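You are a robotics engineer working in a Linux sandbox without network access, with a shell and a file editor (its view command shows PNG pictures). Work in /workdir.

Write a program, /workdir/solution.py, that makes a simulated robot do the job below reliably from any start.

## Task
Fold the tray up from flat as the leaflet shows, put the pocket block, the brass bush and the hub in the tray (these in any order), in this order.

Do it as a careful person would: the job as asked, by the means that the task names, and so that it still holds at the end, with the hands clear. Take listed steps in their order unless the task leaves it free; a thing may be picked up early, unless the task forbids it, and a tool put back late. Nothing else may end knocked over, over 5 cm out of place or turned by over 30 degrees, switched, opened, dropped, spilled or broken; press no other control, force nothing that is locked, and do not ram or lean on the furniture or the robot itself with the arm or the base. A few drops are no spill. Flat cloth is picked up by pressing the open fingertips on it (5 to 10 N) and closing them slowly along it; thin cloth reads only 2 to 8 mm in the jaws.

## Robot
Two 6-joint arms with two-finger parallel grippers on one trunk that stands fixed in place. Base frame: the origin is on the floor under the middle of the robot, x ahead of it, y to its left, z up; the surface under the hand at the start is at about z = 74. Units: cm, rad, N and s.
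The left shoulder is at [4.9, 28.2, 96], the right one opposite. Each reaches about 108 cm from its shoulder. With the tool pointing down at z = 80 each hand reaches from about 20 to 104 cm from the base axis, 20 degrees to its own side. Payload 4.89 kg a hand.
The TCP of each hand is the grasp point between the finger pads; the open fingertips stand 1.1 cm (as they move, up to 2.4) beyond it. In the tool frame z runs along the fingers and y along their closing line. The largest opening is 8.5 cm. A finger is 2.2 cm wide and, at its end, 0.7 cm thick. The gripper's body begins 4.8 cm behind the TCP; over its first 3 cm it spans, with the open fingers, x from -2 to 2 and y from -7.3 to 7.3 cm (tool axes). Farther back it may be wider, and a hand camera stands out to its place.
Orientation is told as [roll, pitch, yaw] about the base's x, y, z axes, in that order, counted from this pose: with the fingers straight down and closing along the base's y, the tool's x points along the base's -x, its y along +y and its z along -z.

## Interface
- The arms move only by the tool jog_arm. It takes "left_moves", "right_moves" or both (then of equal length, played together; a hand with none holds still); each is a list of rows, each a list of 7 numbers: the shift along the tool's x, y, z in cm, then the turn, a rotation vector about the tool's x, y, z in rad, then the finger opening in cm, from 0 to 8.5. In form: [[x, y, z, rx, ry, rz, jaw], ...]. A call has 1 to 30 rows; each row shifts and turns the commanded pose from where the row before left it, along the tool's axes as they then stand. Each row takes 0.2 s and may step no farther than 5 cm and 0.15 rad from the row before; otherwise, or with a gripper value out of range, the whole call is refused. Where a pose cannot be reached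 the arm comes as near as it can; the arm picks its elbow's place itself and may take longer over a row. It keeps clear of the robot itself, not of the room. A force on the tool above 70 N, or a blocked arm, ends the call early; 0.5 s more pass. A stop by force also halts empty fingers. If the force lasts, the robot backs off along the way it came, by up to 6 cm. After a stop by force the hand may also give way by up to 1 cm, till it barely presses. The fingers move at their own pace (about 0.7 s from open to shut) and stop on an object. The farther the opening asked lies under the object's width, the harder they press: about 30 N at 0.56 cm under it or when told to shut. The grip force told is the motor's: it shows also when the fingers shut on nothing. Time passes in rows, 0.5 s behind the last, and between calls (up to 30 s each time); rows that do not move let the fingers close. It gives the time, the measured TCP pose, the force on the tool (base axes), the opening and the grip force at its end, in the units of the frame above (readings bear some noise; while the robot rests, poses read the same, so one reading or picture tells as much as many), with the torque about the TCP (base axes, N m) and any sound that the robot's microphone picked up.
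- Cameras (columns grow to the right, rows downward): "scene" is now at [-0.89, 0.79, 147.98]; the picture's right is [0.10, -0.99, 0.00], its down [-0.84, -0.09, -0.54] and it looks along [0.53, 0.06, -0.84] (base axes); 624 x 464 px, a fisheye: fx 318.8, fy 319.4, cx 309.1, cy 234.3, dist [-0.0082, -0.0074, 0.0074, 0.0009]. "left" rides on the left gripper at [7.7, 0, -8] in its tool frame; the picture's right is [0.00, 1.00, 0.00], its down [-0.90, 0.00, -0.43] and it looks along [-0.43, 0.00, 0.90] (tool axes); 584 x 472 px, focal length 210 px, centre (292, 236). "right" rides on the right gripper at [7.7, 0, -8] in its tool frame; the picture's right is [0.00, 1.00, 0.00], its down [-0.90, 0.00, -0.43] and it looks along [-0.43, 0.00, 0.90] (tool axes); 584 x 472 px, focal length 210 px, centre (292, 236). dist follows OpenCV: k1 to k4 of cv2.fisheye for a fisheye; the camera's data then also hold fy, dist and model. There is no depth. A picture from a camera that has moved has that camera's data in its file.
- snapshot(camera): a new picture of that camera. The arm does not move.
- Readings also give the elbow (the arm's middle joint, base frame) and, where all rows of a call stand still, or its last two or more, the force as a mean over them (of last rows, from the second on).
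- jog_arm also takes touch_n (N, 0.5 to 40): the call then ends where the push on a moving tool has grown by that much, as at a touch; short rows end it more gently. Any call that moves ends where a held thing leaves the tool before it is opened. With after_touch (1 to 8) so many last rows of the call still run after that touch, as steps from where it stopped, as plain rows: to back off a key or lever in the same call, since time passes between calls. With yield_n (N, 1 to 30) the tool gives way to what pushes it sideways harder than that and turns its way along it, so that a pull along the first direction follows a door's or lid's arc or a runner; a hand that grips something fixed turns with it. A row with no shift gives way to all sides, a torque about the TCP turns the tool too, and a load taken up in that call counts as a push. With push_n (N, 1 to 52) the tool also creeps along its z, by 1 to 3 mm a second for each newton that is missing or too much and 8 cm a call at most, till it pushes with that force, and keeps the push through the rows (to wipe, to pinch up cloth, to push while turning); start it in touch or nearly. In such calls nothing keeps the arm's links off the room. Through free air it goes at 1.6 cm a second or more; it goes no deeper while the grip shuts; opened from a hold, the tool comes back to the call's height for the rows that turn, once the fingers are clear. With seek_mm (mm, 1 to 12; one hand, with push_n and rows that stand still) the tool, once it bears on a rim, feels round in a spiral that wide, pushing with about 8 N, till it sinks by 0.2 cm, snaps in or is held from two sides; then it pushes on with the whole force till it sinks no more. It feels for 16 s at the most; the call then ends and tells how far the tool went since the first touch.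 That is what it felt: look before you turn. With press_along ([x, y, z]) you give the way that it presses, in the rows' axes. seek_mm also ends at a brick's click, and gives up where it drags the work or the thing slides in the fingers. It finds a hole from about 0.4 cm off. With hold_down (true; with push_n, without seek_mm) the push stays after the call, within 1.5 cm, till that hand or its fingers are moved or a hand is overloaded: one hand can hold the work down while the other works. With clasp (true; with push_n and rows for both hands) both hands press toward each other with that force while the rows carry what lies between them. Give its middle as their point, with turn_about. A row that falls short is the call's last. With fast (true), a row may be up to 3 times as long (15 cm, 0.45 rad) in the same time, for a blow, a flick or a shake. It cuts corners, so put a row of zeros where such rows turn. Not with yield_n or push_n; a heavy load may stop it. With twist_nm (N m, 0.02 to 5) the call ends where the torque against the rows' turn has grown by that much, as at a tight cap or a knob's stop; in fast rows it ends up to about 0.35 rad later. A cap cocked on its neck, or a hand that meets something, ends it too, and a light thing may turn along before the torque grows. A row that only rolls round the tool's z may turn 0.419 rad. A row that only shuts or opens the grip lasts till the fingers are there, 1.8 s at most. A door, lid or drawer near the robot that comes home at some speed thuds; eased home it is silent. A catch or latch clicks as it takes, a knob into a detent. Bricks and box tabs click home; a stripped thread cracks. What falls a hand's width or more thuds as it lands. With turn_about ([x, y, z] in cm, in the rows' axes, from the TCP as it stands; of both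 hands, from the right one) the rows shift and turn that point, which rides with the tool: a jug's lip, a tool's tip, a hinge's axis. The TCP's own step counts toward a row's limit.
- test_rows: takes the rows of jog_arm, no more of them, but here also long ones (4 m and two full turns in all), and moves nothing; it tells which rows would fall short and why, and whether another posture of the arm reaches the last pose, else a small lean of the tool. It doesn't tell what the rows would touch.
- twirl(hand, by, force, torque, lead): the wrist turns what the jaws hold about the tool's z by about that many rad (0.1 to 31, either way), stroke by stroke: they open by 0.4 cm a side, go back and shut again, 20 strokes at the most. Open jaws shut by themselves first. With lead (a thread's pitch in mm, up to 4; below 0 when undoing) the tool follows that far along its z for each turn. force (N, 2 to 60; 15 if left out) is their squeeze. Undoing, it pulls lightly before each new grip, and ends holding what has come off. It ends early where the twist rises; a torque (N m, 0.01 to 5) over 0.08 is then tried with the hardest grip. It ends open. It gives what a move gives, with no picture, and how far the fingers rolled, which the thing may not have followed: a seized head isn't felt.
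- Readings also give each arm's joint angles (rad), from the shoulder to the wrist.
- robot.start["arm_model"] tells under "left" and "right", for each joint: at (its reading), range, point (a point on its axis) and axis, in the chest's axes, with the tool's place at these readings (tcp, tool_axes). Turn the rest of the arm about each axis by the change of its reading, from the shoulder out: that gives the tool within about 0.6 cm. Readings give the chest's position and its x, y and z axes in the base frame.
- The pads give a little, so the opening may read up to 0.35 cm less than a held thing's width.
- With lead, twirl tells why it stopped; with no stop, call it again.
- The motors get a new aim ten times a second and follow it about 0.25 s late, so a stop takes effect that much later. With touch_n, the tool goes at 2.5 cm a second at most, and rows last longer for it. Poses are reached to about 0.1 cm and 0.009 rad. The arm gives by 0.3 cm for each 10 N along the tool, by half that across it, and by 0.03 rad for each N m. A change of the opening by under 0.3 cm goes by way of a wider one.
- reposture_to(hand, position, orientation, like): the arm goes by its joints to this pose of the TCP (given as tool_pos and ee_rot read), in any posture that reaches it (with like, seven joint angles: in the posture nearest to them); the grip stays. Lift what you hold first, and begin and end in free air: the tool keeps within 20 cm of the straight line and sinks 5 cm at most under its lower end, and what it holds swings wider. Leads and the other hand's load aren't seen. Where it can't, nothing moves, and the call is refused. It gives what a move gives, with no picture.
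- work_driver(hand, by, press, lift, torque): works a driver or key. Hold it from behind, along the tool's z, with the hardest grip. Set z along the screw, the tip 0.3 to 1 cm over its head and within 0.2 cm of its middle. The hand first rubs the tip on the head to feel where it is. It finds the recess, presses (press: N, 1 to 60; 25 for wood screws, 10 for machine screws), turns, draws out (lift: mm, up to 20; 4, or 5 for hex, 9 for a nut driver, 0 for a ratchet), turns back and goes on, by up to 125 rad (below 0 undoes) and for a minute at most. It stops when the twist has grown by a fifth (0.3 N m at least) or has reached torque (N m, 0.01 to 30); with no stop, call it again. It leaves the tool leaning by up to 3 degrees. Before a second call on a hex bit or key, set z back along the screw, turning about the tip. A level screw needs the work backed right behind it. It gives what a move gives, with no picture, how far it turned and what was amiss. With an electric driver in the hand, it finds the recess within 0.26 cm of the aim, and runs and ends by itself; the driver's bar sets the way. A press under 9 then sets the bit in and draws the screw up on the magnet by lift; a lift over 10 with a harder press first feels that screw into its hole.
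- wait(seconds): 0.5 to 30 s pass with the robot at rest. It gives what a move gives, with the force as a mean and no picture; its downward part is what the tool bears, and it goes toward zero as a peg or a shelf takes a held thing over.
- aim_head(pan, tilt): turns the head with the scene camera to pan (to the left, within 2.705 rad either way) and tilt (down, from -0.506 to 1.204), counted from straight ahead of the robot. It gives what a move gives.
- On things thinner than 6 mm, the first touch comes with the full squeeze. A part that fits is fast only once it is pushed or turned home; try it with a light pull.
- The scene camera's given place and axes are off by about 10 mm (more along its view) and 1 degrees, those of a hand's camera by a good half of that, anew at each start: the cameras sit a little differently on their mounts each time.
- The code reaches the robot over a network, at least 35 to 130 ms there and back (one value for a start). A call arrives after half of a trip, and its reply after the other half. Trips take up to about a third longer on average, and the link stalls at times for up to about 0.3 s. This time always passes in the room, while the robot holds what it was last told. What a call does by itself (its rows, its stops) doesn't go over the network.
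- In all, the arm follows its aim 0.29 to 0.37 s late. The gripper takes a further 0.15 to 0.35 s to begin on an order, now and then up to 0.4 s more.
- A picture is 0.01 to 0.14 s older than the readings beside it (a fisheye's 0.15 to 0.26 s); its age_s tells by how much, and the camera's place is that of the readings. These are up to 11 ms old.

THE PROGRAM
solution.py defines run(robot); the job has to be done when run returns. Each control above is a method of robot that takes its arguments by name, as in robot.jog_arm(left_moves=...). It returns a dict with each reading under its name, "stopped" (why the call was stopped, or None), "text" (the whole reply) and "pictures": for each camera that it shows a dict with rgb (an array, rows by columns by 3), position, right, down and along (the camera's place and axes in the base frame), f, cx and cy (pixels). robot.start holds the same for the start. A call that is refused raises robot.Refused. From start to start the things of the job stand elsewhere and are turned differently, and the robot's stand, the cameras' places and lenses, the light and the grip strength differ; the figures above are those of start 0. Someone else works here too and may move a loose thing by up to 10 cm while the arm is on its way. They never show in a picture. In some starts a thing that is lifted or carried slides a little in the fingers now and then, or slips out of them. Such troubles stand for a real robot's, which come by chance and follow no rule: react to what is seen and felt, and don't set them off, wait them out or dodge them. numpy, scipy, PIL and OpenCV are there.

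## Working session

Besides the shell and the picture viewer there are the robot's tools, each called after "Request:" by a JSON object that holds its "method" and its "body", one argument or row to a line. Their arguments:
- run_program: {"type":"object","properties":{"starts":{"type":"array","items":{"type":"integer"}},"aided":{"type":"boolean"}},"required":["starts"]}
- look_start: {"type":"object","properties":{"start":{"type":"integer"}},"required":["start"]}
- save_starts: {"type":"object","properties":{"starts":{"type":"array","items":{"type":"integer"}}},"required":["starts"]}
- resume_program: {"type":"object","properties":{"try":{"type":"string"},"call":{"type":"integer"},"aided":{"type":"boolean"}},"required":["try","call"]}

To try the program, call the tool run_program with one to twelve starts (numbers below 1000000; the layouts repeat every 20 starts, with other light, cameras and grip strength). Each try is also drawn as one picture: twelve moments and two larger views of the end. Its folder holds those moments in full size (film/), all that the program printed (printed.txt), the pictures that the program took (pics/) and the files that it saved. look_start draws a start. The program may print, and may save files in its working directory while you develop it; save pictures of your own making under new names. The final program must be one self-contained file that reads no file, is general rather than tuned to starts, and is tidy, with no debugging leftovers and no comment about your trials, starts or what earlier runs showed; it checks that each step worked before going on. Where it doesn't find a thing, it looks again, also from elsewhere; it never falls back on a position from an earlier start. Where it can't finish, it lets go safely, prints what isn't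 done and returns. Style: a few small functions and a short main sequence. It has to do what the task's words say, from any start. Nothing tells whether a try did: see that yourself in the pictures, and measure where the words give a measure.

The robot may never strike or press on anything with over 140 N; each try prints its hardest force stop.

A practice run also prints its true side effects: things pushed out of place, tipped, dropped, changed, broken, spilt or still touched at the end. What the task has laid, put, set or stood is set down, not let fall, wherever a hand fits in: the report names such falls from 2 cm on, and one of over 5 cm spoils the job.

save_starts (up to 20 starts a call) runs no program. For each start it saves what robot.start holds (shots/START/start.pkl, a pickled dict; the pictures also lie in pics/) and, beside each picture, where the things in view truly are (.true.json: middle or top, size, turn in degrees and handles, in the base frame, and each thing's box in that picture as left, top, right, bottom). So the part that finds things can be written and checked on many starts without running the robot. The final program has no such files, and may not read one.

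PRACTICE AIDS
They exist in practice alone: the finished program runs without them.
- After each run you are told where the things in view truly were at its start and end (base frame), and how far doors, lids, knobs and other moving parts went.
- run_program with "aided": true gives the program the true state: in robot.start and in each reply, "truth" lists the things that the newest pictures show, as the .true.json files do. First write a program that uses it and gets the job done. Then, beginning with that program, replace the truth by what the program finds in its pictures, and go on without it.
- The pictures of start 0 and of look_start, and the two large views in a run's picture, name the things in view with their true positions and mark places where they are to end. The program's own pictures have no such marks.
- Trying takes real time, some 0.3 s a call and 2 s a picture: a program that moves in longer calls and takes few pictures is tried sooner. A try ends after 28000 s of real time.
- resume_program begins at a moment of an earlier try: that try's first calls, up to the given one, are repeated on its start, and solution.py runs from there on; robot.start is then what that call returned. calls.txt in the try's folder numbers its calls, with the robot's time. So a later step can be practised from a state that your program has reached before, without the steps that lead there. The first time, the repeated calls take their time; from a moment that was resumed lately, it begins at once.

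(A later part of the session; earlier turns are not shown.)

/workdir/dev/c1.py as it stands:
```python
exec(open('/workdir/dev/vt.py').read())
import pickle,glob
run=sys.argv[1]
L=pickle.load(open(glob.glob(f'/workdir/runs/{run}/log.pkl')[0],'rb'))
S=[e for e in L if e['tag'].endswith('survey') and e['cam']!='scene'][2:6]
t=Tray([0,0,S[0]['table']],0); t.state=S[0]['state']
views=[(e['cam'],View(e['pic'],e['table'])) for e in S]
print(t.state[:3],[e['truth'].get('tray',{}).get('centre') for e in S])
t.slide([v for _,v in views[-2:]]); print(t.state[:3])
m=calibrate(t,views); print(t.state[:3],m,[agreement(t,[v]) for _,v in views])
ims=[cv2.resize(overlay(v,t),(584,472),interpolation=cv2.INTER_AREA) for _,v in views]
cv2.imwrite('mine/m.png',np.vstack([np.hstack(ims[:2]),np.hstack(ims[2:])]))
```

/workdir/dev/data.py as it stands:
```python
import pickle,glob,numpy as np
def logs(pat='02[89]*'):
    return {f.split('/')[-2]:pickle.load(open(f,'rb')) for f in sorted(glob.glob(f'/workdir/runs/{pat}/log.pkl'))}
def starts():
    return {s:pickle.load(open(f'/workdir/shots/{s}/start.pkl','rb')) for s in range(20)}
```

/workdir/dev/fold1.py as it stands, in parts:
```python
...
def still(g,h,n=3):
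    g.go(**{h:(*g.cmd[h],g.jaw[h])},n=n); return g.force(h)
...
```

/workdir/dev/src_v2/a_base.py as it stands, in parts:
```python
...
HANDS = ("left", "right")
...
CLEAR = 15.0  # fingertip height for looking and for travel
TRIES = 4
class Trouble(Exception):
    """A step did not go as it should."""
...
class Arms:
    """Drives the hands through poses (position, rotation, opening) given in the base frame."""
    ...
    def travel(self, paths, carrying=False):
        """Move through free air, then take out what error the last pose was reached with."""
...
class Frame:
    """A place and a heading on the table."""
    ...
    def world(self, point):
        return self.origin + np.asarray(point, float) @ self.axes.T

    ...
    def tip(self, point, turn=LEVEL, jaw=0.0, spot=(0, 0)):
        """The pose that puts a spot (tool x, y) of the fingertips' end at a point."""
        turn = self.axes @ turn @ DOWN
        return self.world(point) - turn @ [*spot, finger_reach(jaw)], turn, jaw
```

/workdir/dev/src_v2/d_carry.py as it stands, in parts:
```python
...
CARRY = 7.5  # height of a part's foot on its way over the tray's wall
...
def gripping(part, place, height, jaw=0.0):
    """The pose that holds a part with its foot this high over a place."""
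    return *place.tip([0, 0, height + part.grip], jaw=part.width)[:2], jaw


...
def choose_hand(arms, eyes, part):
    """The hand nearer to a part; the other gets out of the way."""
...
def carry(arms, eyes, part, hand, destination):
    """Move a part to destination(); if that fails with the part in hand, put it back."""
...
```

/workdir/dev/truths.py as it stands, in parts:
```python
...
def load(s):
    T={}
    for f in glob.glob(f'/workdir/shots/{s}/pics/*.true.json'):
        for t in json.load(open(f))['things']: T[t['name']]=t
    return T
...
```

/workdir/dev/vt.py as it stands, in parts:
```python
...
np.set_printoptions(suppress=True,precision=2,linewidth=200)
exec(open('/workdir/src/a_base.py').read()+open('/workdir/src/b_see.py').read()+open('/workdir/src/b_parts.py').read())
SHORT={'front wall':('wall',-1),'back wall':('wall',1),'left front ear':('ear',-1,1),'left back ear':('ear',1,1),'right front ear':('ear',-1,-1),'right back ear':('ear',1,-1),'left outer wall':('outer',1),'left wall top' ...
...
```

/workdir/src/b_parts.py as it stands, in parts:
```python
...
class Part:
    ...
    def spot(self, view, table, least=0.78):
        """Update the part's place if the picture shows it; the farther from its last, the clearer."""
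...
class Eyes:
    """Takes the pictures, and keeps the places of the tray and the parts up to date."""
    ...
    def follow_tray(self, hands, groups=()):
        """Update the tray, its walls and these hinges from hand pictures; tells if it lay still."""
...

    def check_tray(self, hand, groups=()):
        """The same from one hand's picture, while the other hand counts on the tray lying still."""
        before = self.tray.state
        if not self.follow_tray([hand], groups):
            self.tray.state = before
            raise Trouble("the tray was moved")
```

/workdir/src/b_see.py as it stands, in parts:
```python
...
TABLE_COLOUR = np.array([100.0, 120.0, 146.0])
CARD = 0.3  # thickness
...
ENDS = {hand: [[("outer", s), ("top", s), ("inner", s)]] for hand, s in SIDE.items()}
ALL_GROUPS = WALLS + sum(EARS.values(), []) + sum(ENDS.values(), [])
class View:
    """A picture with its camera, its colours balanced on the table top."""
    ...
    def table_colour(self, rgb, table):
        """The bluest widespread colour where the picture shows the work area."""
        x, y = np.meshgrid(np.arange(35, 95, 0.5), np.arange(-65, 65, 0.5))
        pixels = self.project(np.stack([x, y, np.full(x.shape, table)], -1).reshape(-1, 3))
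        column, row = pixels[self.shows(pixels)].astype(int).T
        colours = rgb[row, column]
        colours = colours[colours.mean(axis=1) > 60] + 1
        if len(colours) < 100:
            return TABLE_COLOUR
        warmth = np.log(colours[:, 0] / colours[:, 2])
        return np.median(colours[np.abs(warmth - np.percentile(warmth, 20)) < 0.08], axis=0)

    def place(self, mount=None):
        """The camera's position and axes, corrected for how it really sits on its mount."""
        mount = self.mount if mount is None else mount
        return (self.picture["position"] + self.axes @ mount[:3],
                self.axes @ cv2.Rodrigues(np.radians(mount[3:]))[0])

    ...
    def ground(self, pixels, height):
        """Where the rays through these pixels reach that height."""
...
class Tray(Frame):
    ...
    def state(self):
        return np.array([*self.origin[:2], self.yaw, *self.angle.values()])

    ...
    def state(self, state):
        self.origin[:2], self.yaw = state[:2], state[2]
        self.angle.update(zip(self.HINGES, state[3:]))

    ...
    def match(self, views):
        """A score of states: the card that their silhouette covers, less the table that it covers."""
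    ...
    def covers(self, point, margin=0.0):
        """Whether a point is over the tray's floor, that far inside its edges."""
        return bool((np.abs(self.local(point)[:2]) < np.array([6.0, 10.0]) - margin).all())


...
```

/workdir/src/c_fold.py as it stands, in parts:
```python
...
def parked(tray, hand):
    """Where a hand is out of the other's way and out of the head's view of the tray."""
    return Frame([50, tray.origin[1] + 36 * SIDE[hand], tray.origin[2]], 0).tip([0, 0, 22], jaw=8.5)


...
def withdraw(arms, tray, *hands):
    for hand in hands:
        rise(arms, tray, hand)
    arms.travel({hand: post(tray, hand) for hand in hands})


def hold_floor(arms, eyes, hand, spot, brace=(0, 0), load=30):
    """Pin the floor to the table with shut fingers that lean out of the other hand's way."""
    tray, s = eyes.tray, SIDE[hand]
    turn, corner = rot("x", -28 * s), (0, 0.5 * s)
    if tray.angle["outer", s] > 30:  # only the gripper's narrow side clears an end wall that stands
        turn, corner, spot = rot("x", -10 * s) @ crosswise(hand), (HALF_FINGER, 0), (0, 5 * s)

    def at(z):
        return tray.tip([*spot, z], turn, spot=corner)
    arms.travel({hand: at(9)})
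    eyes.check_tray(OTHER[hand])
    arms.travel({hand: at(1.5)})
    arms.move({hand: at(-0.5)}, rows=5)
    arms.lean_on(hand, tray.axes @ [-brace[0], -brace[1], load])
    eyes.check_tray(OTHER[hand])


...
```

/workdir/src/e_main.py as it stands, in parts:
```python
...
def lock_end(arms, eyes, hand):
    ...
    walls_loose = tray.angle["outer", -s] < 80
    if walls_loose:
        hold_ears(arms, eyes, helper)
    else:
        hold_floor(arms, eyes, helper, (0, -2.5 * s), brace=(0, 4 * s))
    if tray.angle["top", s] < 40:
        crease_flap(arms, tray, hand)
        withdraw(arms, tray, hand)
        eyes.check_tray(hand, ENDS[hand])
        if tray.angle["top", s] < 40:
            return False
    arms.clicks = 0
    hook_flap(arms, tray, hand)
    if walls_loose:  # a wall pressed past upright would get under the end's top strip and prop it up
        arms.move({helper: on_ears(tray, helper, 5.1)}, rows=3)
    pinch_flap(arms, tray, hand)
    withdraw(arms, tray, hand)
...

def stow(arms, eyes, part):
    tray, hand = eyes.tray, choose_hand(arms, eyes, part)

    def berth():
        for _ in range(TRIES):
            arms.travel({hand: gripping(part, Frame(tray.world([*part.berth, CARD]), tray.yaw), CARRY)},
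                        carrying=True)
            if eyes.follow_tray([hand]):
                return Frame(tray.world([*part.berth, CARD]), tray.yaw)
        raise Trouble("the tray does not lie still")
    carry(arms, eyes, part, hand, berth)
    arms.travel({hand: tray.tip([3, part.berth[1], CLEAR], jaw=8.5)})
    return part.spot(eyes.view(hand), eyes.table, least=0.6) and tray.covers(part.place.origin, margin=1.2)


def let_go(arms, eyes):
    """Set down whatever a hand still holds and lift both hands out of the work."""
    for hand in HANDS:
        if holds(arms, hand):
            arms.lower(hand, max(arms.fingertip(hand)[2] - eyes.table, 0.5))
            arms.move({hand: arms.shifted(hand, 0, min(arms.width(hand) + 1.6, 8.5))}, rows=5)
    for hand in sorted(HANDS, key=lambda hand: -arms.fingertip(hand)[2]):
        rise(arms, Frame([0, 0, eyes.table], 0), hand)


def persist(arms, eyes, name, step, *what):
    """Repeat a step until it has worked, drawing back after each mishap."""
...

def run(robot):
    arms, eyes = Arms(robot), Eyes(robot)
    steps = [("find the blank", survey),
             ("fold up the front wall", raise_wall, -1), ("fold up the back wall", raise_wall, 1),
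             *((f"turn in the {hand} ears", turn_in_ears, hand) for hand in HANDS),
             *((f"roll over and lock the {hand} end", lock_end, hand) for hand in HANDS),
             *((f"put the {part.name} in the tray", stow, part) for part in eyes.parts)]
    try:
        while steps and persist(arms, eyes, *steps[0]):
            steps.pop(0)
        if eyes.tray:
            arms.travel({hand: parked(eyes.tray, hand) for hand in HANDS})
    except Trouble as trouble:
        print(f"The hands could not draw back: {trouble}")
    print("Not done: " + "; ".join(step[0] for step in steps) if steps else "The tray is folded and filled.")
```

View /workdir/mine/m.png

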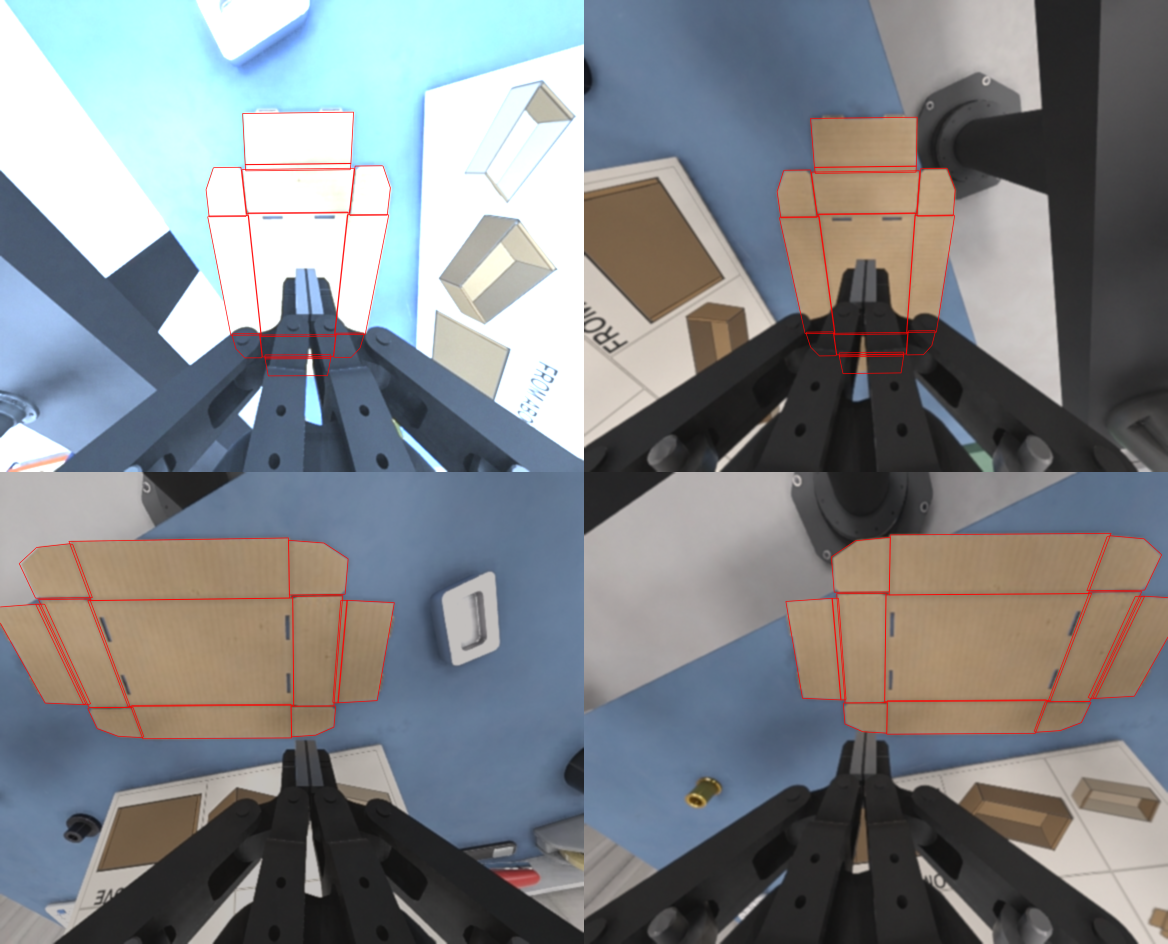

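```bash
cd /workdir && cat > dev/c2.py <<'E'
exec(open('/workdir/dev/vt.py').read())
import pickle,glob
def new(self, rgb, table, pc=10):
    row, column = np.mgrid[0:self.shape[0]:4, 0:self.shape[1]:4].reshape(2, -1)
    x, y, _ = self.ground(np.column_stack([column, row]), table).T
    colours = rgb[row, column][(np.abs(x - 65) < 30) & (np.abs(y) < 65)] + 1
    colours = colours[colours.mean(axis=1) > 60]
    if len(colours) < 100:
        return TABLE_COLOUR
    warmth = np.log(colours[:, 0] / colours[:, 2])
    return np.median(colours[np.abs(warmth - np.percentile(warmth, pc)) < 0.08], axis=0)
for f in sorted(glob.glob('runs/04[123]*/log.pkl')):
    L=pickle.load(open(f,'rb')); out=f[5:16]
    for cam in ('left','right','scene'):
        R=[]
        for e in L:
            if e['cam']!=cam: continue
            v=View(e['pic'],e['table'],e['mount']); rgb=cv2.GaussianBlur(e['pic']["rgb"].astype(np.float32), (0, 0), 0.7)
            R.append([x for c in (v.table_colour(rgb,e['table']),new(v,rgb,e['table'],10),new(v,rgb,e['table'],5)) for x in (np.log(c[0]/c[2]),c.mean())])
        R=np.array(R); out+=f' | {cam[0]} {np.median(R[:,0]):.2f} {np.median(R[:,1]):.0f}'
        d=R-np.median(R[:,:2],0).tolist()*3 if False else R-np.tile(np.median(R[:,:2],0),3)
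        out+=' '+' '.join(f'({np.abs(d[:,k]).max():.2f} {d[:,k+1].min():.0f} {d[:,k+1].max():.0f})' for k in (0,2,4))
    print(out)
E
python dev/c2.py
```

```text
041_start12 | l -0.53 139 (0.01 -13 15) (0.02 -4 23) (0.02 -4 23) | r -0.31 135 (0.02 -15 13) (0.01 -13 13) (0.01 -13 13) | s -0.33 113 (0.00 0 0) (0.00 1 1) (0.00 1 1)
041_start13 | l -0.44 116 (0.02 -9 19) (0.02 -4 23) (0.02 -4 23) | r -0.37 130 (0.01 -18 23) (0.01 -18 25) (0.01 -18 25) | s -0.47 101 (0.00 0 0) (0.00 -0 -0) (0.00 -0 -0)
041_start15 | l -0.28 126 (0.01 -11 13) (0.01 -11 14) (0.01 -11 14) | r -0.30 133 (0.02 -12 24) (0.01 -14 25) (0.01 -14 25) | s -0.29 123 (0.00 0 0) (0.00 1 1) (0.00 1 1)
041_start19 | l -0.58 126 (0.02 -17 14) (0.01 -16 16) (0.01 -16 16) | r -0.44 109 (0.03 -10 11) (0.01 -11 10) (0.01 -11 10) | s -0.41 101 (0.00 0 0) (0.00 1 1) (0.00 1 1)
041_start3/ | l -0.38 115 (0.02 -7 12) (0.02 -7 14) (0.02 -8 14) | r -0.36 114 (0.01 -9 15) (0.01 -6 14) (0.01 -6 14) | s -0.48 89 (0.00 0 0) (0.00 1 1) (0.00 1 1)
041_start8/ | l -0.39 132 (0.01 -12 14) (0.01 -18 7) (0.01 -18 7) | r -0.46 141 (0.01 -10 9) (0.02 -16 3) (0.02 -16 3) | s -0.48 116 (0.00 0 0) (0.00 1 1) (0.00 1 1)
042_start20 | l -0.35 129 (0.01 -8 9) (0.01 -9 9) (0.01 -9 9) | r -0.46 120 (0.02 -10 9) (0.01 -9 11) (0.01 -9 11) | s -0.41 106 (0.00 0 0) (0.00 1 1) (0.00 1 1)
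042_start21 | l -0.44 121 (0.01 -9 12) (0.01 -9 13) (0.01 -9 13) | r -0.39 112 (0.02 -10 10) (0.02 -7 12) (0.02 -7 12) | s -0.33 95 (0.00 0 0) (0.00 0 0) (0.00 0 0)
042_start22 | l -0.33 131 (0.01 -12 11) (0.01 -11 13) (0.01 -11 13) | r -0.35 130 (0.01 -16 18) (0.01 -16 18) (0.01 -16 18) | s -0.37 110 (0.00 0 0) (0.00 2 2) (0.00 2 2)
042_start24 | l -0.19 135 (0.01 -11 11) (0.01 -10 13) (0.01 -10 13) | r -0.30 115 (0.01 -12 10) (0.02 -12 13) (0.02 -12 13) | s -0.37 101 (0.00 0 0) (0.00 1 1) (0.00 1 1)
042_start25 | l -0.40 125 (0.01 -8 4) (0.02 -7 6) (0.01 -8 5) | r -0.42 132 (0.02 -9 13) (0.01 -10 14) (0.01 -10 14) | s -0.42 121 (0.00 0 0) (0.00 1 1) (0.00 1 1)
042_start26 | l -0.44 126 (0.01 -10 20) (0.01 -8 19) (0.01 -8 19) | r -0.45 128 (0.02 -17 10) (0.01 -16 11) (0.01 -16 11) | s -0.44 117 (0.00 0 0) (0.00 1 1) (0.00 1 1)
043_start27 | l -0.40 161 (0.38 -93 11) (0.00 -7 11) (0.00 -7 11) | r -0.48 123 (0.00 -8 8) (0.01 -11 5) (0.01 -11 5) | s -0.47 114 (0.00 -0 0) (0.00 0 1) (0.00 0 1)
043_start29 | l -0.06 118 (0.01 -12 8) (0.01 -13 6) (0.01 -13 6) | r -0.31 104 (0.02 -9 11) (0.01 -9 12) (0.01 -9 12) | s -0.37 106 (0.00 0 0) (0.00 1 1) (0.00 1 1)
043_start30 | l -0.29 158 (0.01 -27 19) (0.01 -26 18) (0.01 -26 18) | r -0.34 137 (0.01 -15 12) (0.01 -17 14) (0.01 -17 14) | s -0.30 138 (0.00 0 0) (0.00 1 1) (0.00 1 1)
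043_start31 | l -0.31 147 (0.01 -19 16) (0.01 -19 16) (0.01 -19 16) | r -0.29 149 (0.01 -20 7) (0.01 -19 9) (0.02 -19 9) | s -0.36 124 (0.00 0 0) (0.00 2 2) (0.00 2 2)
043_start34 | l -0.41 116 (0.01 -9 11) (0.01 -6 13) (0.01 -6 13) | r -0.44 117 (0.01 -11 16) (0.01 -13 14) (0.01 -13 14) | s -0.48 104 (0.00 0 0) (0.00 0 0) (0.00 0 0)
043_start36 | l -0.40 127 (0.01 -13 9) (0.01 -12 10) (0.01 -12 10) | r -0.35 135 (0.01 -9 12) (0.01 -10 13) (0.01 -10 13) | s -0.37 118 (0.00 0 0) (0.00 0 0) (0.00 0 0)
043_start37 | l -0.44 131 (0.01 -8 10) (0.01 -9 8) (0.01 -9 8) | r -0.42 117 (0.01 -15 10) (0.02 -14 11) (0.02 -14 11) | s -0.50 112 (0.00 0 0) (0.00 -0 -0) (0.00 -0 -0)
043_start38 | l -0.39 125 (0.01 -8 13) (0.02 -7 14) (0.02 -7 14) | r -0.32 128 (0.01 -14 12) (0.02 -12 15) (0.02 -12 15) | s -0.37 105 (0.00 0 0) (0.00 0 0) (0.00 0 0)
```

```bash
cd /workdir && python - <<'E'
p='src/b_see.py'; s=open(p).read()
a=s.index('        x, y = np.meshgrid(np.arange(35, 95, 0.5)'); b=s.index('        if len(colours) < 100:')
s=s[:a]+'''        row, column = np.mgrid[0:self.shape[0]:4, 0:self.shape[1]:4].reshape(2, -1)
        x, y, _ = self.ground(np.column_stack([column, row]), table).T
        colours = rgb[row, column][(np.abs(x - 65) < 35) & (np.abs(y) < 65)] + 1
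        colours = colours[colours.mean(axis=1) > 55]
'''+s[b:]
s=s.replace('np.percentile(warmth, 20)','np.percentile(warmth, 10)')
open(p,'w').write(s)
import cv2,numpy as np
im=cv2.imread('runs/043_start27/pics/024_scene.png'); print(im.shape)
c=cv2.resize(im[100:240,230:420],None,fx=5,fy=5,interpolation=cv2.INTER_CUBIC); cv2.imwrite('mine/a.png',c)
E
python dev/c1.py 043_start27; grep -n "SEE\|let_go" runs/043_start34/trace.txt | grep -v check_tray | cut -c1-200 | uniq -f1 | sed -n 6,12p
```

```text
(464, 624, 3)
[ 41.82   0.23 -22.91] [[42.3, 0.5, 74.1], [42.3, 0.5, 74.1], [42.3, 0.5, 74.1], [42.3, 0.5, 74.1]]
[ 41.82  -0.02 -22.91]
[ 42.25   0.48 -22.51] {'left': array([-0.6 , -0.16,  0.15,  0.14, -0.24,  0.28]), 'right': array([ 0.56,  0.27, -0.12, -0.24,  0.27,  0.19])} [np.float64(0.9185185185185185), np.float64(0.8787878787878788), np.float64(0.9658536585365853), np.float64(1.0)]
155:174 SEE lock_end/review/follow_tray q 1.00 at 57.2 -0.0 -47.0 err -0.01 -0.01 w+=91/90 e+-=88/86 e--=89/86 e++=89/90 e-+=87/90 o+=90/89 t+=90/91 i+=90/88
175:196 SEE lock_end/raise_end/review/follow_tray q 1.00 at 57.0 0.0 -47.1 err 0.01 0.00 w+=91/90 e+-=88/89 e--=89/89 e++=89/90 e-+=87/90 o-=47/47 i-=24/24 o+=90/89 t+=90/91 i+=90/88
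210:232 522s let_go/rise |L c -0.22 3.38 10.68 t -0.20 3.33 10.72 F 0 -1 0 w 0.03/16  
213:236 SEE follow_tray q 1.00 at 56.9 -0.0 -47.1 err -0.01 -0.02 w+=91/90 e+-=88/89 e--=89/89 e++=89/90 e-+=87/90 o-=55/52 t-=62/58 i-=48/51 o+=90/89 t+=90/91 i+=90/88
247:271 SEE lock_end/review/follow_tray q 1.00 at 56.8 0.1 -47.2 err 0.02 -0.02 w+=90/89 e+-=88/90 e--=89/90 e++=89/90 e-+=87/90 o-=91/89 t-=90/92 i-=90/88 o+=91/89 t+=90/91 i+=90/89
260:284 SEE stow/carry/berth/follow_tray q 1.00 at 56.9 0.0 -47.2 err 0.08 -0.07 w+=90/89 w-=89/90 e+-=88/90 e++=89/90 e-+=87/90 o-=90/89 t-=90/92 i-=90/88 o+=91/89 t+=89/91 i+=90/89
278:302 SEE stow/carry/berth/follow_tray q 1.00 at 56.8 0.1 -47.2 err 0.04 -0.03 w+=91/89 w-=89/90 e+-=88/90 e--=89/90 e-+=87/90 o-=91/89 t-=90/92 i-=90/88 o+=91/89 t+=89/91 i+=90/89
```

View /workdir/mine/a.png

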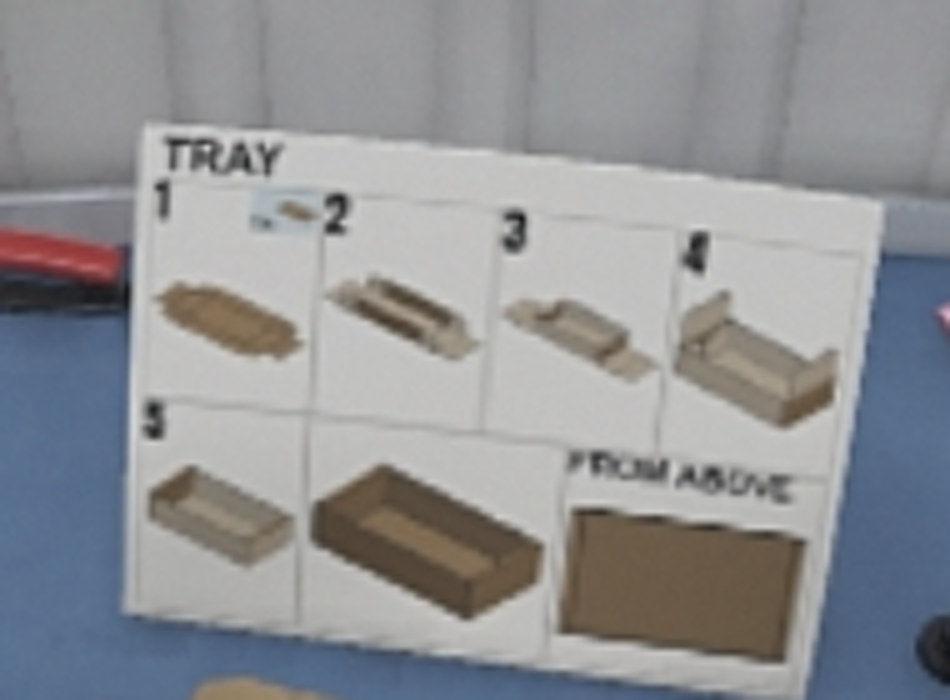

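```bash
cd /workdir && sed -n 186,210p runs/043_start34/trace.txt | cut -c1-220; echo; sed -n 222,240p runs/043_start34/trace.txt | cut -c1-220
```

```text
207 473s lock_end/crease_flap |l c -0.16 3.61 -0.90 t 0.13 3.92 0.42 F 1 3 30 w 0.03/10 |R c 0.00 -10.10 4.70 t -0.03 -9.93 5.39 F 0 -2 15 w 0.00/10  
208 474s lock_end/crease_flap |l c -0.16 3.61 -0.90 t 0.13 3.92 0.42 F -1 3 29 w 0.03/10 |R c 0.00 -10.09 4.57 t -0.04 -9.94 5.26 F -1 -1 14 w 0.00/10  
210 480s lock_end/crease_flap |l c -0.16 3.61 -0.90 t 0.14 3.91 0.42 F -1 3 30 w 0.03/10 |R c -0.00 -14.95 9.00 t -0.03 -14.89 9.13 F 0 2 -0 w 0.00/16  
211 482s lock_end/withdraw/rise |l c -0.16 3.61 -0.90 t 0.14 3.91 0.42 F -0 2 30 w 0.03/10 |R c -0.00 -14.95 11.87 t -0.08 -14.94 11.91 F 1 -1 0 w 0.00/16  
212 485s lock_end/withdraw |l c -0.16 3.61 -0.90 t 0.14 3.91 0.42 F -1 2 30 w 0.03/10 |R c 3.00 -12.00 15.00 t 2.92 -11.99 14.97 F 0 0 1 w 0.00/16  
213 SEE lock_end/check_tray/follow_tray q 0.99 at 57.3 0.3 -47.0 err 0.31 0.28 w+=91/90 w-=92/91 e+-=88/90 e--=89/90 e++=89/90 e-+=87/90 t-=50/56 i-=33/24 o+=90/89 t+=90/91 i+=90/88
214 487s lock_end/hook_flap |l c -0.16 3.26 -0.90 t 0.13 3.56 0.42 F -0 3 31 w 0.03/10 |R c -0.00 -16.10 11.01 t 0.12 -16.04 11.08 F 1 -0 1 w 6.53/0  
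215 490s lock_end/hook_flap |l c -0.16 3.26 -0.90 t 0.13 3.56 0.42 F 0 2 30 w 0.03/10 |R c 0.00 -10.67 4.38 t -0.08 -10.65 4.38 F 1 1 0 w 6.53/0  
216 492s lock_end/hook_flap |l c -0.16 3.26 -0.90 t 0.14 3.56 0.42 F -0 2 30 w 0.03/11 |R c 0.00 -9.04 4.18 t -0.03 -9.24 4.08 F 1 -6 -0 w 4.08/2  
217 494s lock_end/hook_flap |l c -0.16 3.26 -0.90 t 0.13 3.57 0.42 F 0 2 30 w 0.03/10 |R c -0.00 -9.20 3.51 t -0.07 -9.44 3.70 F -1 -7 5 w 3.79/4  
218 496s lock_end/hook_flap |l c -0.16 3.26 -0.90 t 0.14 3.58 0.42 F -0 2 29 w 0.03/10 |R c 0.00 -9.45 2.82 t -0.08 -9.63 3.09 F -1 -9 8 w 3.34/5  
219 498s lock_end/hook_flap |l c -0.16 3.26 -0.90 t 0.13 3.58 0.42 F 0 3 30 w 0.03/10 |R c 0.00 -9.47 1.72 t -0.08 -9.68 2.03 F -1 -8 8 w 3.25/6  
220 500s lock_end/hook_flap |l c -0.16 3.26 -0.90 t 0.13 3.58 0.42 F -1 2 29 w 0.03/10 |R c 0.00 -9.47 0.72 t -0.03 -9.68 1.06 F -1 -9 10 w 3.28/6  
221 502s lock_end/pinch_flap |l c -0.16 3.26 -0.90 t 0.14 3.59 0.42 F 0 3 30 w 0.03/10 |R c 0.00 -9.77 0.82 t -0.02 -9.96 1.00 F 2 -9 7 w 2.71/7  
222 504s lock_end/pinch_flap |l c -0.16 3.26 -0.90 t 0.13 3.60 0.42 F -1 3 30 w 0.03/10 |R c 0.00 -10.07 0.93 t -0.03 -10.14 1.06 F 1 -6 5 w 2.43/17  
223 505s lock_end/pinch_flap |l c -0.16 3.26 -0.90 t 0.13 3.60 0.42 F -1 3 30 w 0.03/10 |R c -0.00 -10.32 0.96 t -0.03 -10.20 1.06 F 1 -1 1 w 2.33/16  
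224 507s lock_end/pinch_flap |l c -0.16 3.26 -0.90 t 0.14 3.59 0.42 F -1 3 30 w 0.03/10 |R c 0.00 -10.57 0.94 t -0.04 -10.37 1.05 F 0 3 2 w 1.92/16  
225 509s lock_end/pinch_flap |l c -0.16 3.26 -0.90 t 0.14 3.59 0.42 F -1 2 30 w 0.03/10 |R c 0.00 -10.57 0.94 t -0.04 -10.40 1.06 F 1 2 3 w 1.88/16  
226 510s lock_end/pinch_flap |l c -0.16 3.26 -0.90 t 0.14 3.59 0.42 F 0 2 30 w 0.03/10 |R c 0.00 -10.57 0.94 t -0.04 -10.43 1.06 F 1 2 2 w 1.88/15  
227 512s lock_end/pinch_flap |l c -0.16 3.26 -0.90 t 0.14 3.58 0.42 F 1 4 30 w 0.03/10 |R c 0.00 -10.57 0.04 t -0.04 -10.42 1.04 F -0 -5 25 w 1.84/15  
228 516s lock_end/pinch_flap |l c -0.16 3.26 -0.90 t 0.14 3.57 0.42 F -0 2 30 w 0.03/10 |R c 0.00 -10.57 9.21 t -0.10 -10.42 9.25 F -0 -1 -2 w 4.11/0  
229 518s lock_end/withdraw/rise |l c -0.16 3.26 -0.90 t 0.14 3.57 0.42 F -1 2 30 w 0.03/10 |R c 0.00 -10.57 11.96 t -0.03 -10.47 11.95 F 0 -0 0 w 4.11/0  
230 519s lock_end/withdraw |l c -0.16 3.26 -0.90 t 0.14 3.57 0.42 F -1 1 30 w 0.03/11 |R c 3.00 -12.00 15.00 t 3.05 -11.89 15.01 F 0 0 -0 w 0.01/13  
231 SEE lock_end/check_tray/follow_tray q 1.00 at 57.3 0.2 -47.1 err 0.16 0.16 w+=91/90 w-=91/90 e+-=88/89 e--=89/89 e++=89/90 e-+=87/90 t-=52/58 i-=61/51 o+=90/89 t+=90/91 i+=90/88
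232 522s let_go/rise |L c -0.22 3.38 10.68 t -0.20 3.33 10.72 F 0 -1 0 w 0.03/16  

245 542s lock_end/hook_flap |l c -0.27 3.49 -0.90 t 0.05 3.77 0.42 F 0 2 28 w 0.03/10 |R c 0.00 -10.67 4.41 t -0.01 -10.69 4.43 F -0 -1 3 w 6.64/2  
246 545s lock_end/hook_flap |l c -0.27 3.49 -0.90 t 0.05 3.78 0.42 F 1 3 27 w 0.03/11 |R c 0.00 -9.04 4.29 t -0.03 -9.41 4.80 F -1 -12 17 w 4.73/9  
247 546s lock_end/hook_flap |l c -0.27 3.49 -0.90 t 0.06 3.79 0.42 F 1 3 28 w 0.03/10 |R c -0.00 -9.20 3.76 t -0.02 -9.72 4.30 F 1 -19 18 w 5.37/13  
248 548s lock_end/hook_flap |l c -0.27 3.49 -0.90 t 0.05 3.80 0.42 F 0 4 26 w 0.03/10 |R c 0.00 -9.45 3.30 t -0.03 -9.78 3.71 F -0 -15 12 w 6.22/10  
249 550s lock_end/hook_flap |l c -0.27 3.49 -0.90 t 0.05 3.80 0.42 F -1 3 28 w 0.03/10 |R c 0.00 -9.47 2.49 t -0.01 -9.81 2.64 F 1 -10 7 w 7.28/7  
250 551s lock_end/hook_flap |l c -0.27 3.49 -0.90 t 0.05 3.81 0.42 F 0 4 26 w 0.03/10 |R c 0.00 -9.47 1.61 t -0.03 -9.84 1.78 F 0 -14 8 w 7.59/4  
251 552s lock_end/pinch_flap |l c -0.27 3.49 -0.90 t 0.05 3.81 0.42 F 0 4 28 w 0.03/10 |R c -0.00 -9.78 1.80 t -0.02 -9.89 1.81 F -3 -5 2 w 7.72/4  
252 554s lock_end/pinch_flap |l c -0.27 3.49 -0.90 t 0.05 3.81 0.42 F 1 4 28 w 0.03/10 |R c 0.00 -10.07 1.93 t -0.01 -10.10 1.91 F 0 -1 0 w 7.71/5  
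253 560s lock_end/pinch_flap |l c -0.27 3.49 -0.90 t 0.06 3.81 0.42 F -1 4 28 w 0.03/10 |R c -0.00 -10.33 1.97 t 0.00 -10.28 1.98 F 1 -1 2 w 7.71/6  
254 566s lock_end/pinch_flap |l c -0.27 3.49 -0.90 t 0.05 3.80 0.42 F 1 3 28 w 0.03/10 |R c -0.00 -10.57 1.85 t 0.00 -10.49 1.81 F 2 1 -1 w 7.40/6  
255 567s lock_end/pinch_flap |l c -0.27 3.49 -0.90 t 0.00 3.77 0.46 F -2 -1 3 w 0.03/10 |R c -0.00 -10.57 1.02 t 0.02 -10.48 1.13 F 0 2 2 w 3.12/2 STOP stopped in row 1 (right hand): the held thing left the tool; the com
256 569s lock_end/pinch_flap |L c -0.27 3.49 -0.90 t 0.03 3.86 0.40 F -1 2 31 w 0.03/10 |R c -0.00 -10.57 0.95 t 0.03 -10.49 1.15 F -1 0 9 w 0.94/20  
257 572s lock_end/pinch_flap |l c -0.27 3.49 -0.90 t 0.03 3.86 0.40 F 0 3 30 w 0.03/10 |R c -0.00 -10.57 0.95 t 0.03 -10.48 1.15 F -2 -1 0 w 0.94/4  
258 573s lock_end/pinch_flap |l c -0.27 3.49 -0.90 t 0.03 3.86 0.40 F -0 2 30 w 0.03/10 |R c -0.00 -10.57 0.05 t -0.02 -10.51 0.33 F -0 1 6 w 0.94/4  heard: click, click
259 576s lock_end/pinch_flap |l c -0.27 3.49 -0.90 t 0.04 3.85 0.41 F 0 2 30 w 0.03/10 |R c -0.00 -10.57 9.19 t -0.02 -10.63 9.08 F -0 -0 -0 w 3.99/0  
260 578s lock_end/withdraw/rise |l c -0.27 3.49 -0.90 t 0.04 3.85 0.40 F -1 2 31 w 0.03/10 |R c -0.00 -10.57 12.11 t -0.08 -10.67 11.92 F -0 -0 0 w 3.99/0  
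261 579s lock_end/withdraw |l c -0.27 3.49 -0.90 t 0.04 3.85 0.40 F -1 2 30 w 0.03/11 |R c 3.00 -12.00 15.00 t 2.98 -12.08 14.86 F 0 0 -0 w 0.00/17  
262 SEE lock_end/check_tray/follow_tray q 1.00 at 57.1 0.1 -47.3 err 0.07 0.04 w+=90/89 w-=92/90 e+-=88/90 e++=89/90 e-+=87/90 o-=90/90 t-=90/83 i-=90/96 o+=90/89 t+=90/91 i+=90/89
263 583s lock_end/seat_flap |l c -0.29 3.37 -0.90 t 0.03 3.72 0.41 F -1 2 30 w 0.03/10 |R c -0.00 -10.30 6.20 t -0.01 -10.26 6.16 F -0 0 -1 w 0.00/16  
```

```bash
cd /workdir && cat > dev/e1.py <<'E'
import re,glob,sys,numpy as np
for f in sorted(sum([glob.glob(f'runs/{p}*/trace.txt') for p in sys.argv[1:]],[])):
    S={}
    for l in open(f):
        m=re.match(r'\s*(\d+) SEE (\S+) q (\S+) at (\S+) (\S+) (\S+) err (\S+) (\S+)',l)
        if m:
            n,tag,q,*v=m.groups(); 
            if int(n) not in S or float(q)>S[int(n)][1]: S[int(n)]=(tag,float(q),*map(float,v))
    out=f[5:16]; prev=None
    for n,(tag,q,x,y,yaw,ex,ey) in S.items():
        c,s=np.cos(np.radians(yaw)),np.sin(np.radians(yaw)); R=np.array([[c,s],[-s,c]])
        e=R@[ex,ey]; t=np.array([x-ex,y-ey])
        if tag.startswith('lock_end/check_tray'): out+=f' |e {prev[0][1]:+.2f}>{e[1]:+.2f} mv {(R@(t-prev[1]))[1]:+.1f}'
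        prev=(e,t)
    print(out)
E
python dev/e1.py 041 042 043
```

```text
041_start12 |e +0.11>+0.03 mv -0.1 |e +0.03>+0.06 mv -0.0 |e -0.01>+0.11 mv -0.0 |e +0.11>+0.13 mv +0.2
041_start13 |e +0.06>+0.11 mv -0.0 |e +0.11>+0.02 mv +0.1 |e -0.08>-0.11 mv +0.0 |e -0.11>-0.00 mv -0.2
041_start15 |e -0.03>-0.02 mv -0.1 |e -0.02>+0.06 mv +0.1 |e +0.04>+0.16 mv -0.0 |e +0.16>+0.14 mv +0.1
041_start19 |e +0.01>+0.02 mv -0.1 |e +0.02>+0.02 mv +0.2 |e -0.00>+0.12 mv +0.0 |e +0.12>+0.12 mv -0.0
041_start3/ |e -0.00>+0.03 mv -0.0 |e +0.03>-0.10 mv +0.1 |e -0.07>+0.02 mv -0.0 |e +0.02>+0.04 mv +0.2
041_start8/ |e +0.00>+0.00 mv +0.0 |e +0.00>-0.02 mv +0.1 |e -0.06>+0.03 mv -0.0 |e +0.03>+0.07 mv +0.0
042_start20 |e +0.02>-0.05 mv -0.1 |e -0.05>-0.01 mv -0.0 |e -0.06>+0.02 mv +0.0 |e +0.02>-0.04 mv -0.1
042_start21 |e +0.03>+0.02 mv -0.2 |e +0.02>+0.00 mv +0.1 |e -0.09>+0.30 mv -0.0 |e +0.30>-0.04 mv +0.3
042_start22 |e +0.08>+0.02 mv -0.0 |e +0.02>+0.03 mv +0.1 |e -0.01>+0.19 mv -0.1 |e +0.19>+0.08 mv -0.1
042_start24 |e -0.04>+0.00 mv -0.1 |e +0.00>-0.06 mv -0.0 |e -0.01>+0.32 mv -0.0 |e +0.32>+0.02 mv +0.0
042_start25 |e -0.09>-0.04 mv -0.5 |e -0.04>-0.07 mv +0.0 |e -0.12>+0.20 mv +0.0 |e +0.20>+0.01 mv +0.0
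042_start26 |e +0.04>+0.17 mv -0.0 |e +0.17>+0.09 mv +0.3 |e -0.06>+0.18 mv +0.1 |e +0.18>-0.17 mv -0.2
043_start27
043_start29 |e -0.06>-0.07 mv -0.2 |e -0.07>-0.04 mv -0.0 |e -0.13>+0.17 mv -0.1 |e +0.17>-0.12 mv +0.0
043_start30 |e +0.05>+0.02 mv -0.1 |e +0.02>+0.01 mv +0.1 |e +0.06>+0.10 mv -0.0 |e +0.10>+0.04 mv -0.2
043_start31 |e +0.03>-0.05 mv -0.1 |e -0.05>+0.02 mv -0.0 |e -0.13>+0.14 mv -0.1 |e +0.14>-0.12 mv -0.1
043_start34 |e +0.05>+0.02 mv -0.0 |e +0.02>-0.03 mv +0.1 |e +0.00>+0.42 mv -0.1 |e +0.42>+0.23 mv +0.1 |e +0.11>+0.08 mv +0.1
043_start36 |e +0.03>+0.04 mv -0.1 |e +0.04>-0.02 mv +0.3 |e +0.01>+0.44 mv -0.1 |e +0.44>+0.00 mv +0.1
043_start37 |e +0.08>+0.08 mv -0.1 |e +0.08>-0.01 mv +0.1 |e +0.07>+0.16 mv +0.0 |e +0.16>+0.09 mv -0.0
043_start38 |e +0.00>-0.00 mv -0.2 |e -0.00>-0.01 mv +0.0 |e -0.03>+0.33 mv -0.1 |e +0.33>+0.09 mv +0.1
```

```bash
cd /workdir && grep -n "stow\|PART\|let_go" runs/043_start29/trace.txt | cut -c1-230 | sed -n 19,45p; grep -h "stow/carry/set_down/lower.*STOP\|stow/carry/pick_up " runs/04[23]*/trace.txt | awk '{print $3, $11,$17,$18}' | sort | uniq -c | sort -k2,2 -k3,3n | awk '{printf "%s %s %s; ", $3,$4,$5} END{print ""}' | cut -c1-200
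```

```text
245:264 PART pocket block True fits 0.96 61.2 -0.5 err 0.03 -0.02 yaw 1 z 75.4 tilt 0
246:265 573s stow/choose_hand |L c -24.55 27.94 22.00 t -24.63 27.92 22.00 F 0 -0 1 w 8.52/0  
247:266 575s stow/carry/pick_up/hover |R c 7.59 -28.37 13.46 t 7.44 -28.42 13.64 F -0 0 0 w 8.53/0  
248:267 PART hub True fits 0.94 53.3 -33.5 err -0.01 0.04 yaw 36 z 75.3 tilt 0
249:268 576s stow/carry/pick_up/hover |R c 7.65 -28.60 8.46 t 7.74 -28.68 8.44 F -0 -1 0 w 8.53/0  
250:269 PART hub True fits 0.94 53.3 -33.4 err -0.02 0.05 yaw 52 z 75.3 tilt 0
251:270 577s stow/carry/pick_up |R c 7.63 -28.59 6.97 t 7.67 -28.57 6.90 F 0 0 0 w 5.12/0  
252:271 580s stow/carry/pick_up/lower |R c 7.67 -28.57 1.40 t 7.64 -28.51 1.36 F 0 -0 0 w 5.12/0  
253:272 583s stow/carry/pick_up |R c 7.67 -28.57 1.14 t 7.63 -28.51 1.10 F 0 -0 -0 w 2.96/28  
254:273 585s stow/carry/pick_up |R c 7.63 -28.59 8.64 t 7.42 -28.60 8.60 F 0 0 -1 w 1.93/2  
255:274 586s stow/carry/berth |R c -2.20 -4.30 8.96 t 6.38 -26.19 8.54 F -1 0 1 w 0.00/22 STOP stopped in row 3 (right hand): the held thing left the tool; the commanded pose is now the measured one 
256:275 587s let_go/rise |R c 6.38 -26.19 12.00 t 6.48 -26.27 11.96 F 1 1 -0 w 0.00/22  
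260:280 595s stow/choose_hand |L c -24.52 27.95 21.99 t -24.21 27.99 21.97 F -0 -0 0 w 8.48/0  
261:281 597s stow/carry/pick_up/hover |R c 7.87 -29.47 13.46 t 8.16 -29.52 13.50 F -0 -0 -1 w 8.50/0  
262:282 PART hub True fits 0.94 53.0 -34.6 err -0.04 -0.04 yaw 23 z 75.3 tilt 0
263:283 599s stow/carry/pick_up/hover |R c 7.93 -29.71 8.46 t 7.86 -29.65 8.42 F 0 1 0 w 8.50/0  
264:284 PART hub True fits 0.95 52.9 -34.6 err -0.10 0.00 yaw 34 z 75.3 tilt 0
265:285 600s stow/carry/pick_up |R c 7.85 -29.70 6.97 t 7.77 -29.68 7.02 F -0 -1 -0 w 5.12/0  
266:286 603s stow/carry/pick_up/lower |R c 7.77 -29.68 1.52 t 7.75 -29.68 1.37 F 1 -0 0 w 5.12/0  
267:287 606s stow/carry/pick_up |R c 7.77 -29.68 1.26 t 7.76 -29.68 1.12 F -0 0 -0 w 2.95/28  
268:288 607s stow/carry/pick_up |R c 7.85 -29.70 8.70 t 7.86 -29.79 8.57 F 1 -1 -2 w 2.95/29  
269:289 610s stow/carry/berth |R c -2.20 -4.30 9.00 t -2.14 -4.21 8.84 F 1 1 -1 w 2.95/29  
270:290 SEE stow/carry/berth/follow_tray q 1.00 at 59.3 -4.6 -26.9 err 0.08 -0.09 w-=89/89 w+=90/89 e-+=86/90 e--=87/90 e+-=87/90 o+=91/89 t+=89/91 i+=90/88 o-=91/89 t-=90/92 i-=90/88
271:291 612s stow/carry/set_down |R c -2.20 -4.30 9.00 t -2.18 -4.38 9.03 F 1 -0 -2 w 2.95/29  
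272:292 615s stow/carry/set_down/lower |R c -2.19 -4.37 3.33 t -2.21 -4.51 3.35 F 0 1 -2 w 2.95/29  
273:293 618s stow/carry/set_down/lower |R c -2.19 -4.37 0.73 t -2.17 -4.44 1.46 F -0 -1 -2 w 2.95/29 STOP stopped in row 12 (right hand): the force on the tool changed by as much as was asked; the commanded pose now  
274:294 620s stow/carry/set_down |R c -2.17 -4.44 1.64 t -2.17 -4.44 1.64 F 0 -0 -0 w 4.60/0  
-42.51 w 5.19/0; -42.44 w 3.00/42; -42.41 w 3.00/42; -40.13 w 2.93/25; -40.09 w 5.22/0; -40.07 w 2.93/26; -36.89 w 2.96/24; -36.86 w 2.96/24; -36.72 w 5.14/0; -34.44 w 3.00/28; -34.43 w 3.00/28; -34.3
```

```bash
cd /workdir && cp -r src dev/src_v3 && python - <<'E'
def sub(p,*pairs):
    s=open(p).read()
    for a,b in pairs:
        assert s.count(a)==1,(p,a,s.count(a)); s=s.replace(a,b)
    open(p,'w').write(s)
sub('src/c_fold.py',('if tray.angle["outer", s] > 30:  # only the gripper\'s narrow side clears an end wall that stands','if tray.angle["outer", s] > 70:  # only the gripper\'s narrow side clears an upright end wall'))
sub('src/b_parts.py',('''    def check_tray(self, hand, groups=()):
        """The same from one hand's picture, while the other hand counts on the tray lying still."""
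        before = self.tray.state
        if not self.follow_tray([hand], groups):
            self.tray.state = before
            raise Trouble("the tray was moved")
''','''    def check_tray(self, hand, groups=(), pinned=False):
        """The same from one hand's picture, while the other hand counts on the tray lying still."""
        before = self.tray.state
        if not self.follow_tray([hand], groups):
            self.tray.state = before
            raise Trouble("the tray was moved")
        if pinned:
            self.tray.state = [*before[:3], *self.tray.state[3:]]
'''))
s=open('src/e_main.py').read()
s=s.replace('eyes.check_tray(hand, ENDS[hand])','eyes.check_tray(hand, ENDS[hand], pinned=not walls_loose)')
a=s.index('def stow'); b=s.index('def let_go')
s=s[:a]+'''def seen_inside(arms, eyes, hand):
    """Look into the tray from above; returns the parts that lie on its floor."""
    tray = eyes.tray
    arms.travel({hand: tray.tip([3, 0, CLEAR], jaw=8.5)})
    view = eyes.view(hand)
    return [part for part in eyes.parts
            if part.spot(view, eyes.table, least=0.6) and tray.covers(part.place.origin, margin=1.2)]


def stow(arms, eyes, part):
    tray, hand = eyes.tray, choose_hand(arms, eyes, part)

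    def berth():
        for _ in range(TRIES):
            arms.travel({hand: gripping(part, Frame(tray.world([*part.berth, CARD]), tray.yaw), CARRY)},
                        carrying=True)
            if eyes.follow_tray([hand]):
                return Frame(tray.world([*part.berth, CARD]), tray.yaw)
        raise Trouble("the tray does not lie still")
    carry(arms, eyes, part, hand, berth)
    return part in seen_inside(arms, eyes, hand)


def inspect(arms, eyes):
    """Check that the walls still stand, and that every part is in, fetching any that is not."""
    tray = eyes.tray
    withdraw(arms, tray, *HANDS)
    eyes.follow_tray(HANDS, ALL_GROUPS)
    arms.travel({"left": parked(tray, "left")})
    inside = seen_inside(arms, eyes, "right")
    filled = all([part in inside or stow(arms, eyes, part) for part in eyes.parts])
    return filled and all(tray.angle[panel, side] > 80 for panel in ("wall", "outer") for side in (-1, 1))


'''+s[b:]
a=s.index('def run(robot)')
s=s[:a]+'''def run(robot):
    arms, eyes = Arms(robot), Eyes(robot)
    steps = [("find the blank", survey),
             ("fold up the front wall", raise_wall, -1), ("fold up the back wall", raise_wall, 1),
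             *((f"turn in the {hand} ears", turn_in_ears, hand) for hand in HANDS),
             *((f"stand up the {hand} end", raise_end, hand) for hand in HANDS),
             *((f"roll over and lock the {hand} end", lock_end, hand) for hand in HANDS),
             *((f"put the {part.name} in the tray", stow, part) for part in eyes.parts),
             ("check the filled tray", inspect)]
    undone = [step[0] for step in steps]
    try:
        for name, step, *what in steps:
            if persist(arms, eyes, name, step, *what):
                undone.remove(name)
            elif step is not stow:  # a part that cannot be had does not hold up the others
                break
        if eyes.tray:
            arms.travel({hand: parked(eyes.tray, hand) for hand in HANDS})
    except Trouble as trouble:
        print(f"The hands could not draw back: {trouble}")
    print("Not done: " + "; ".join(undone) if steps[-1][0] in undone else "The tray is folded and filled.")
'''
open('src/e_main.py','w').write(s)
E
dev/build.sh z_log.py
```

```text
1267 ../solution.py
```

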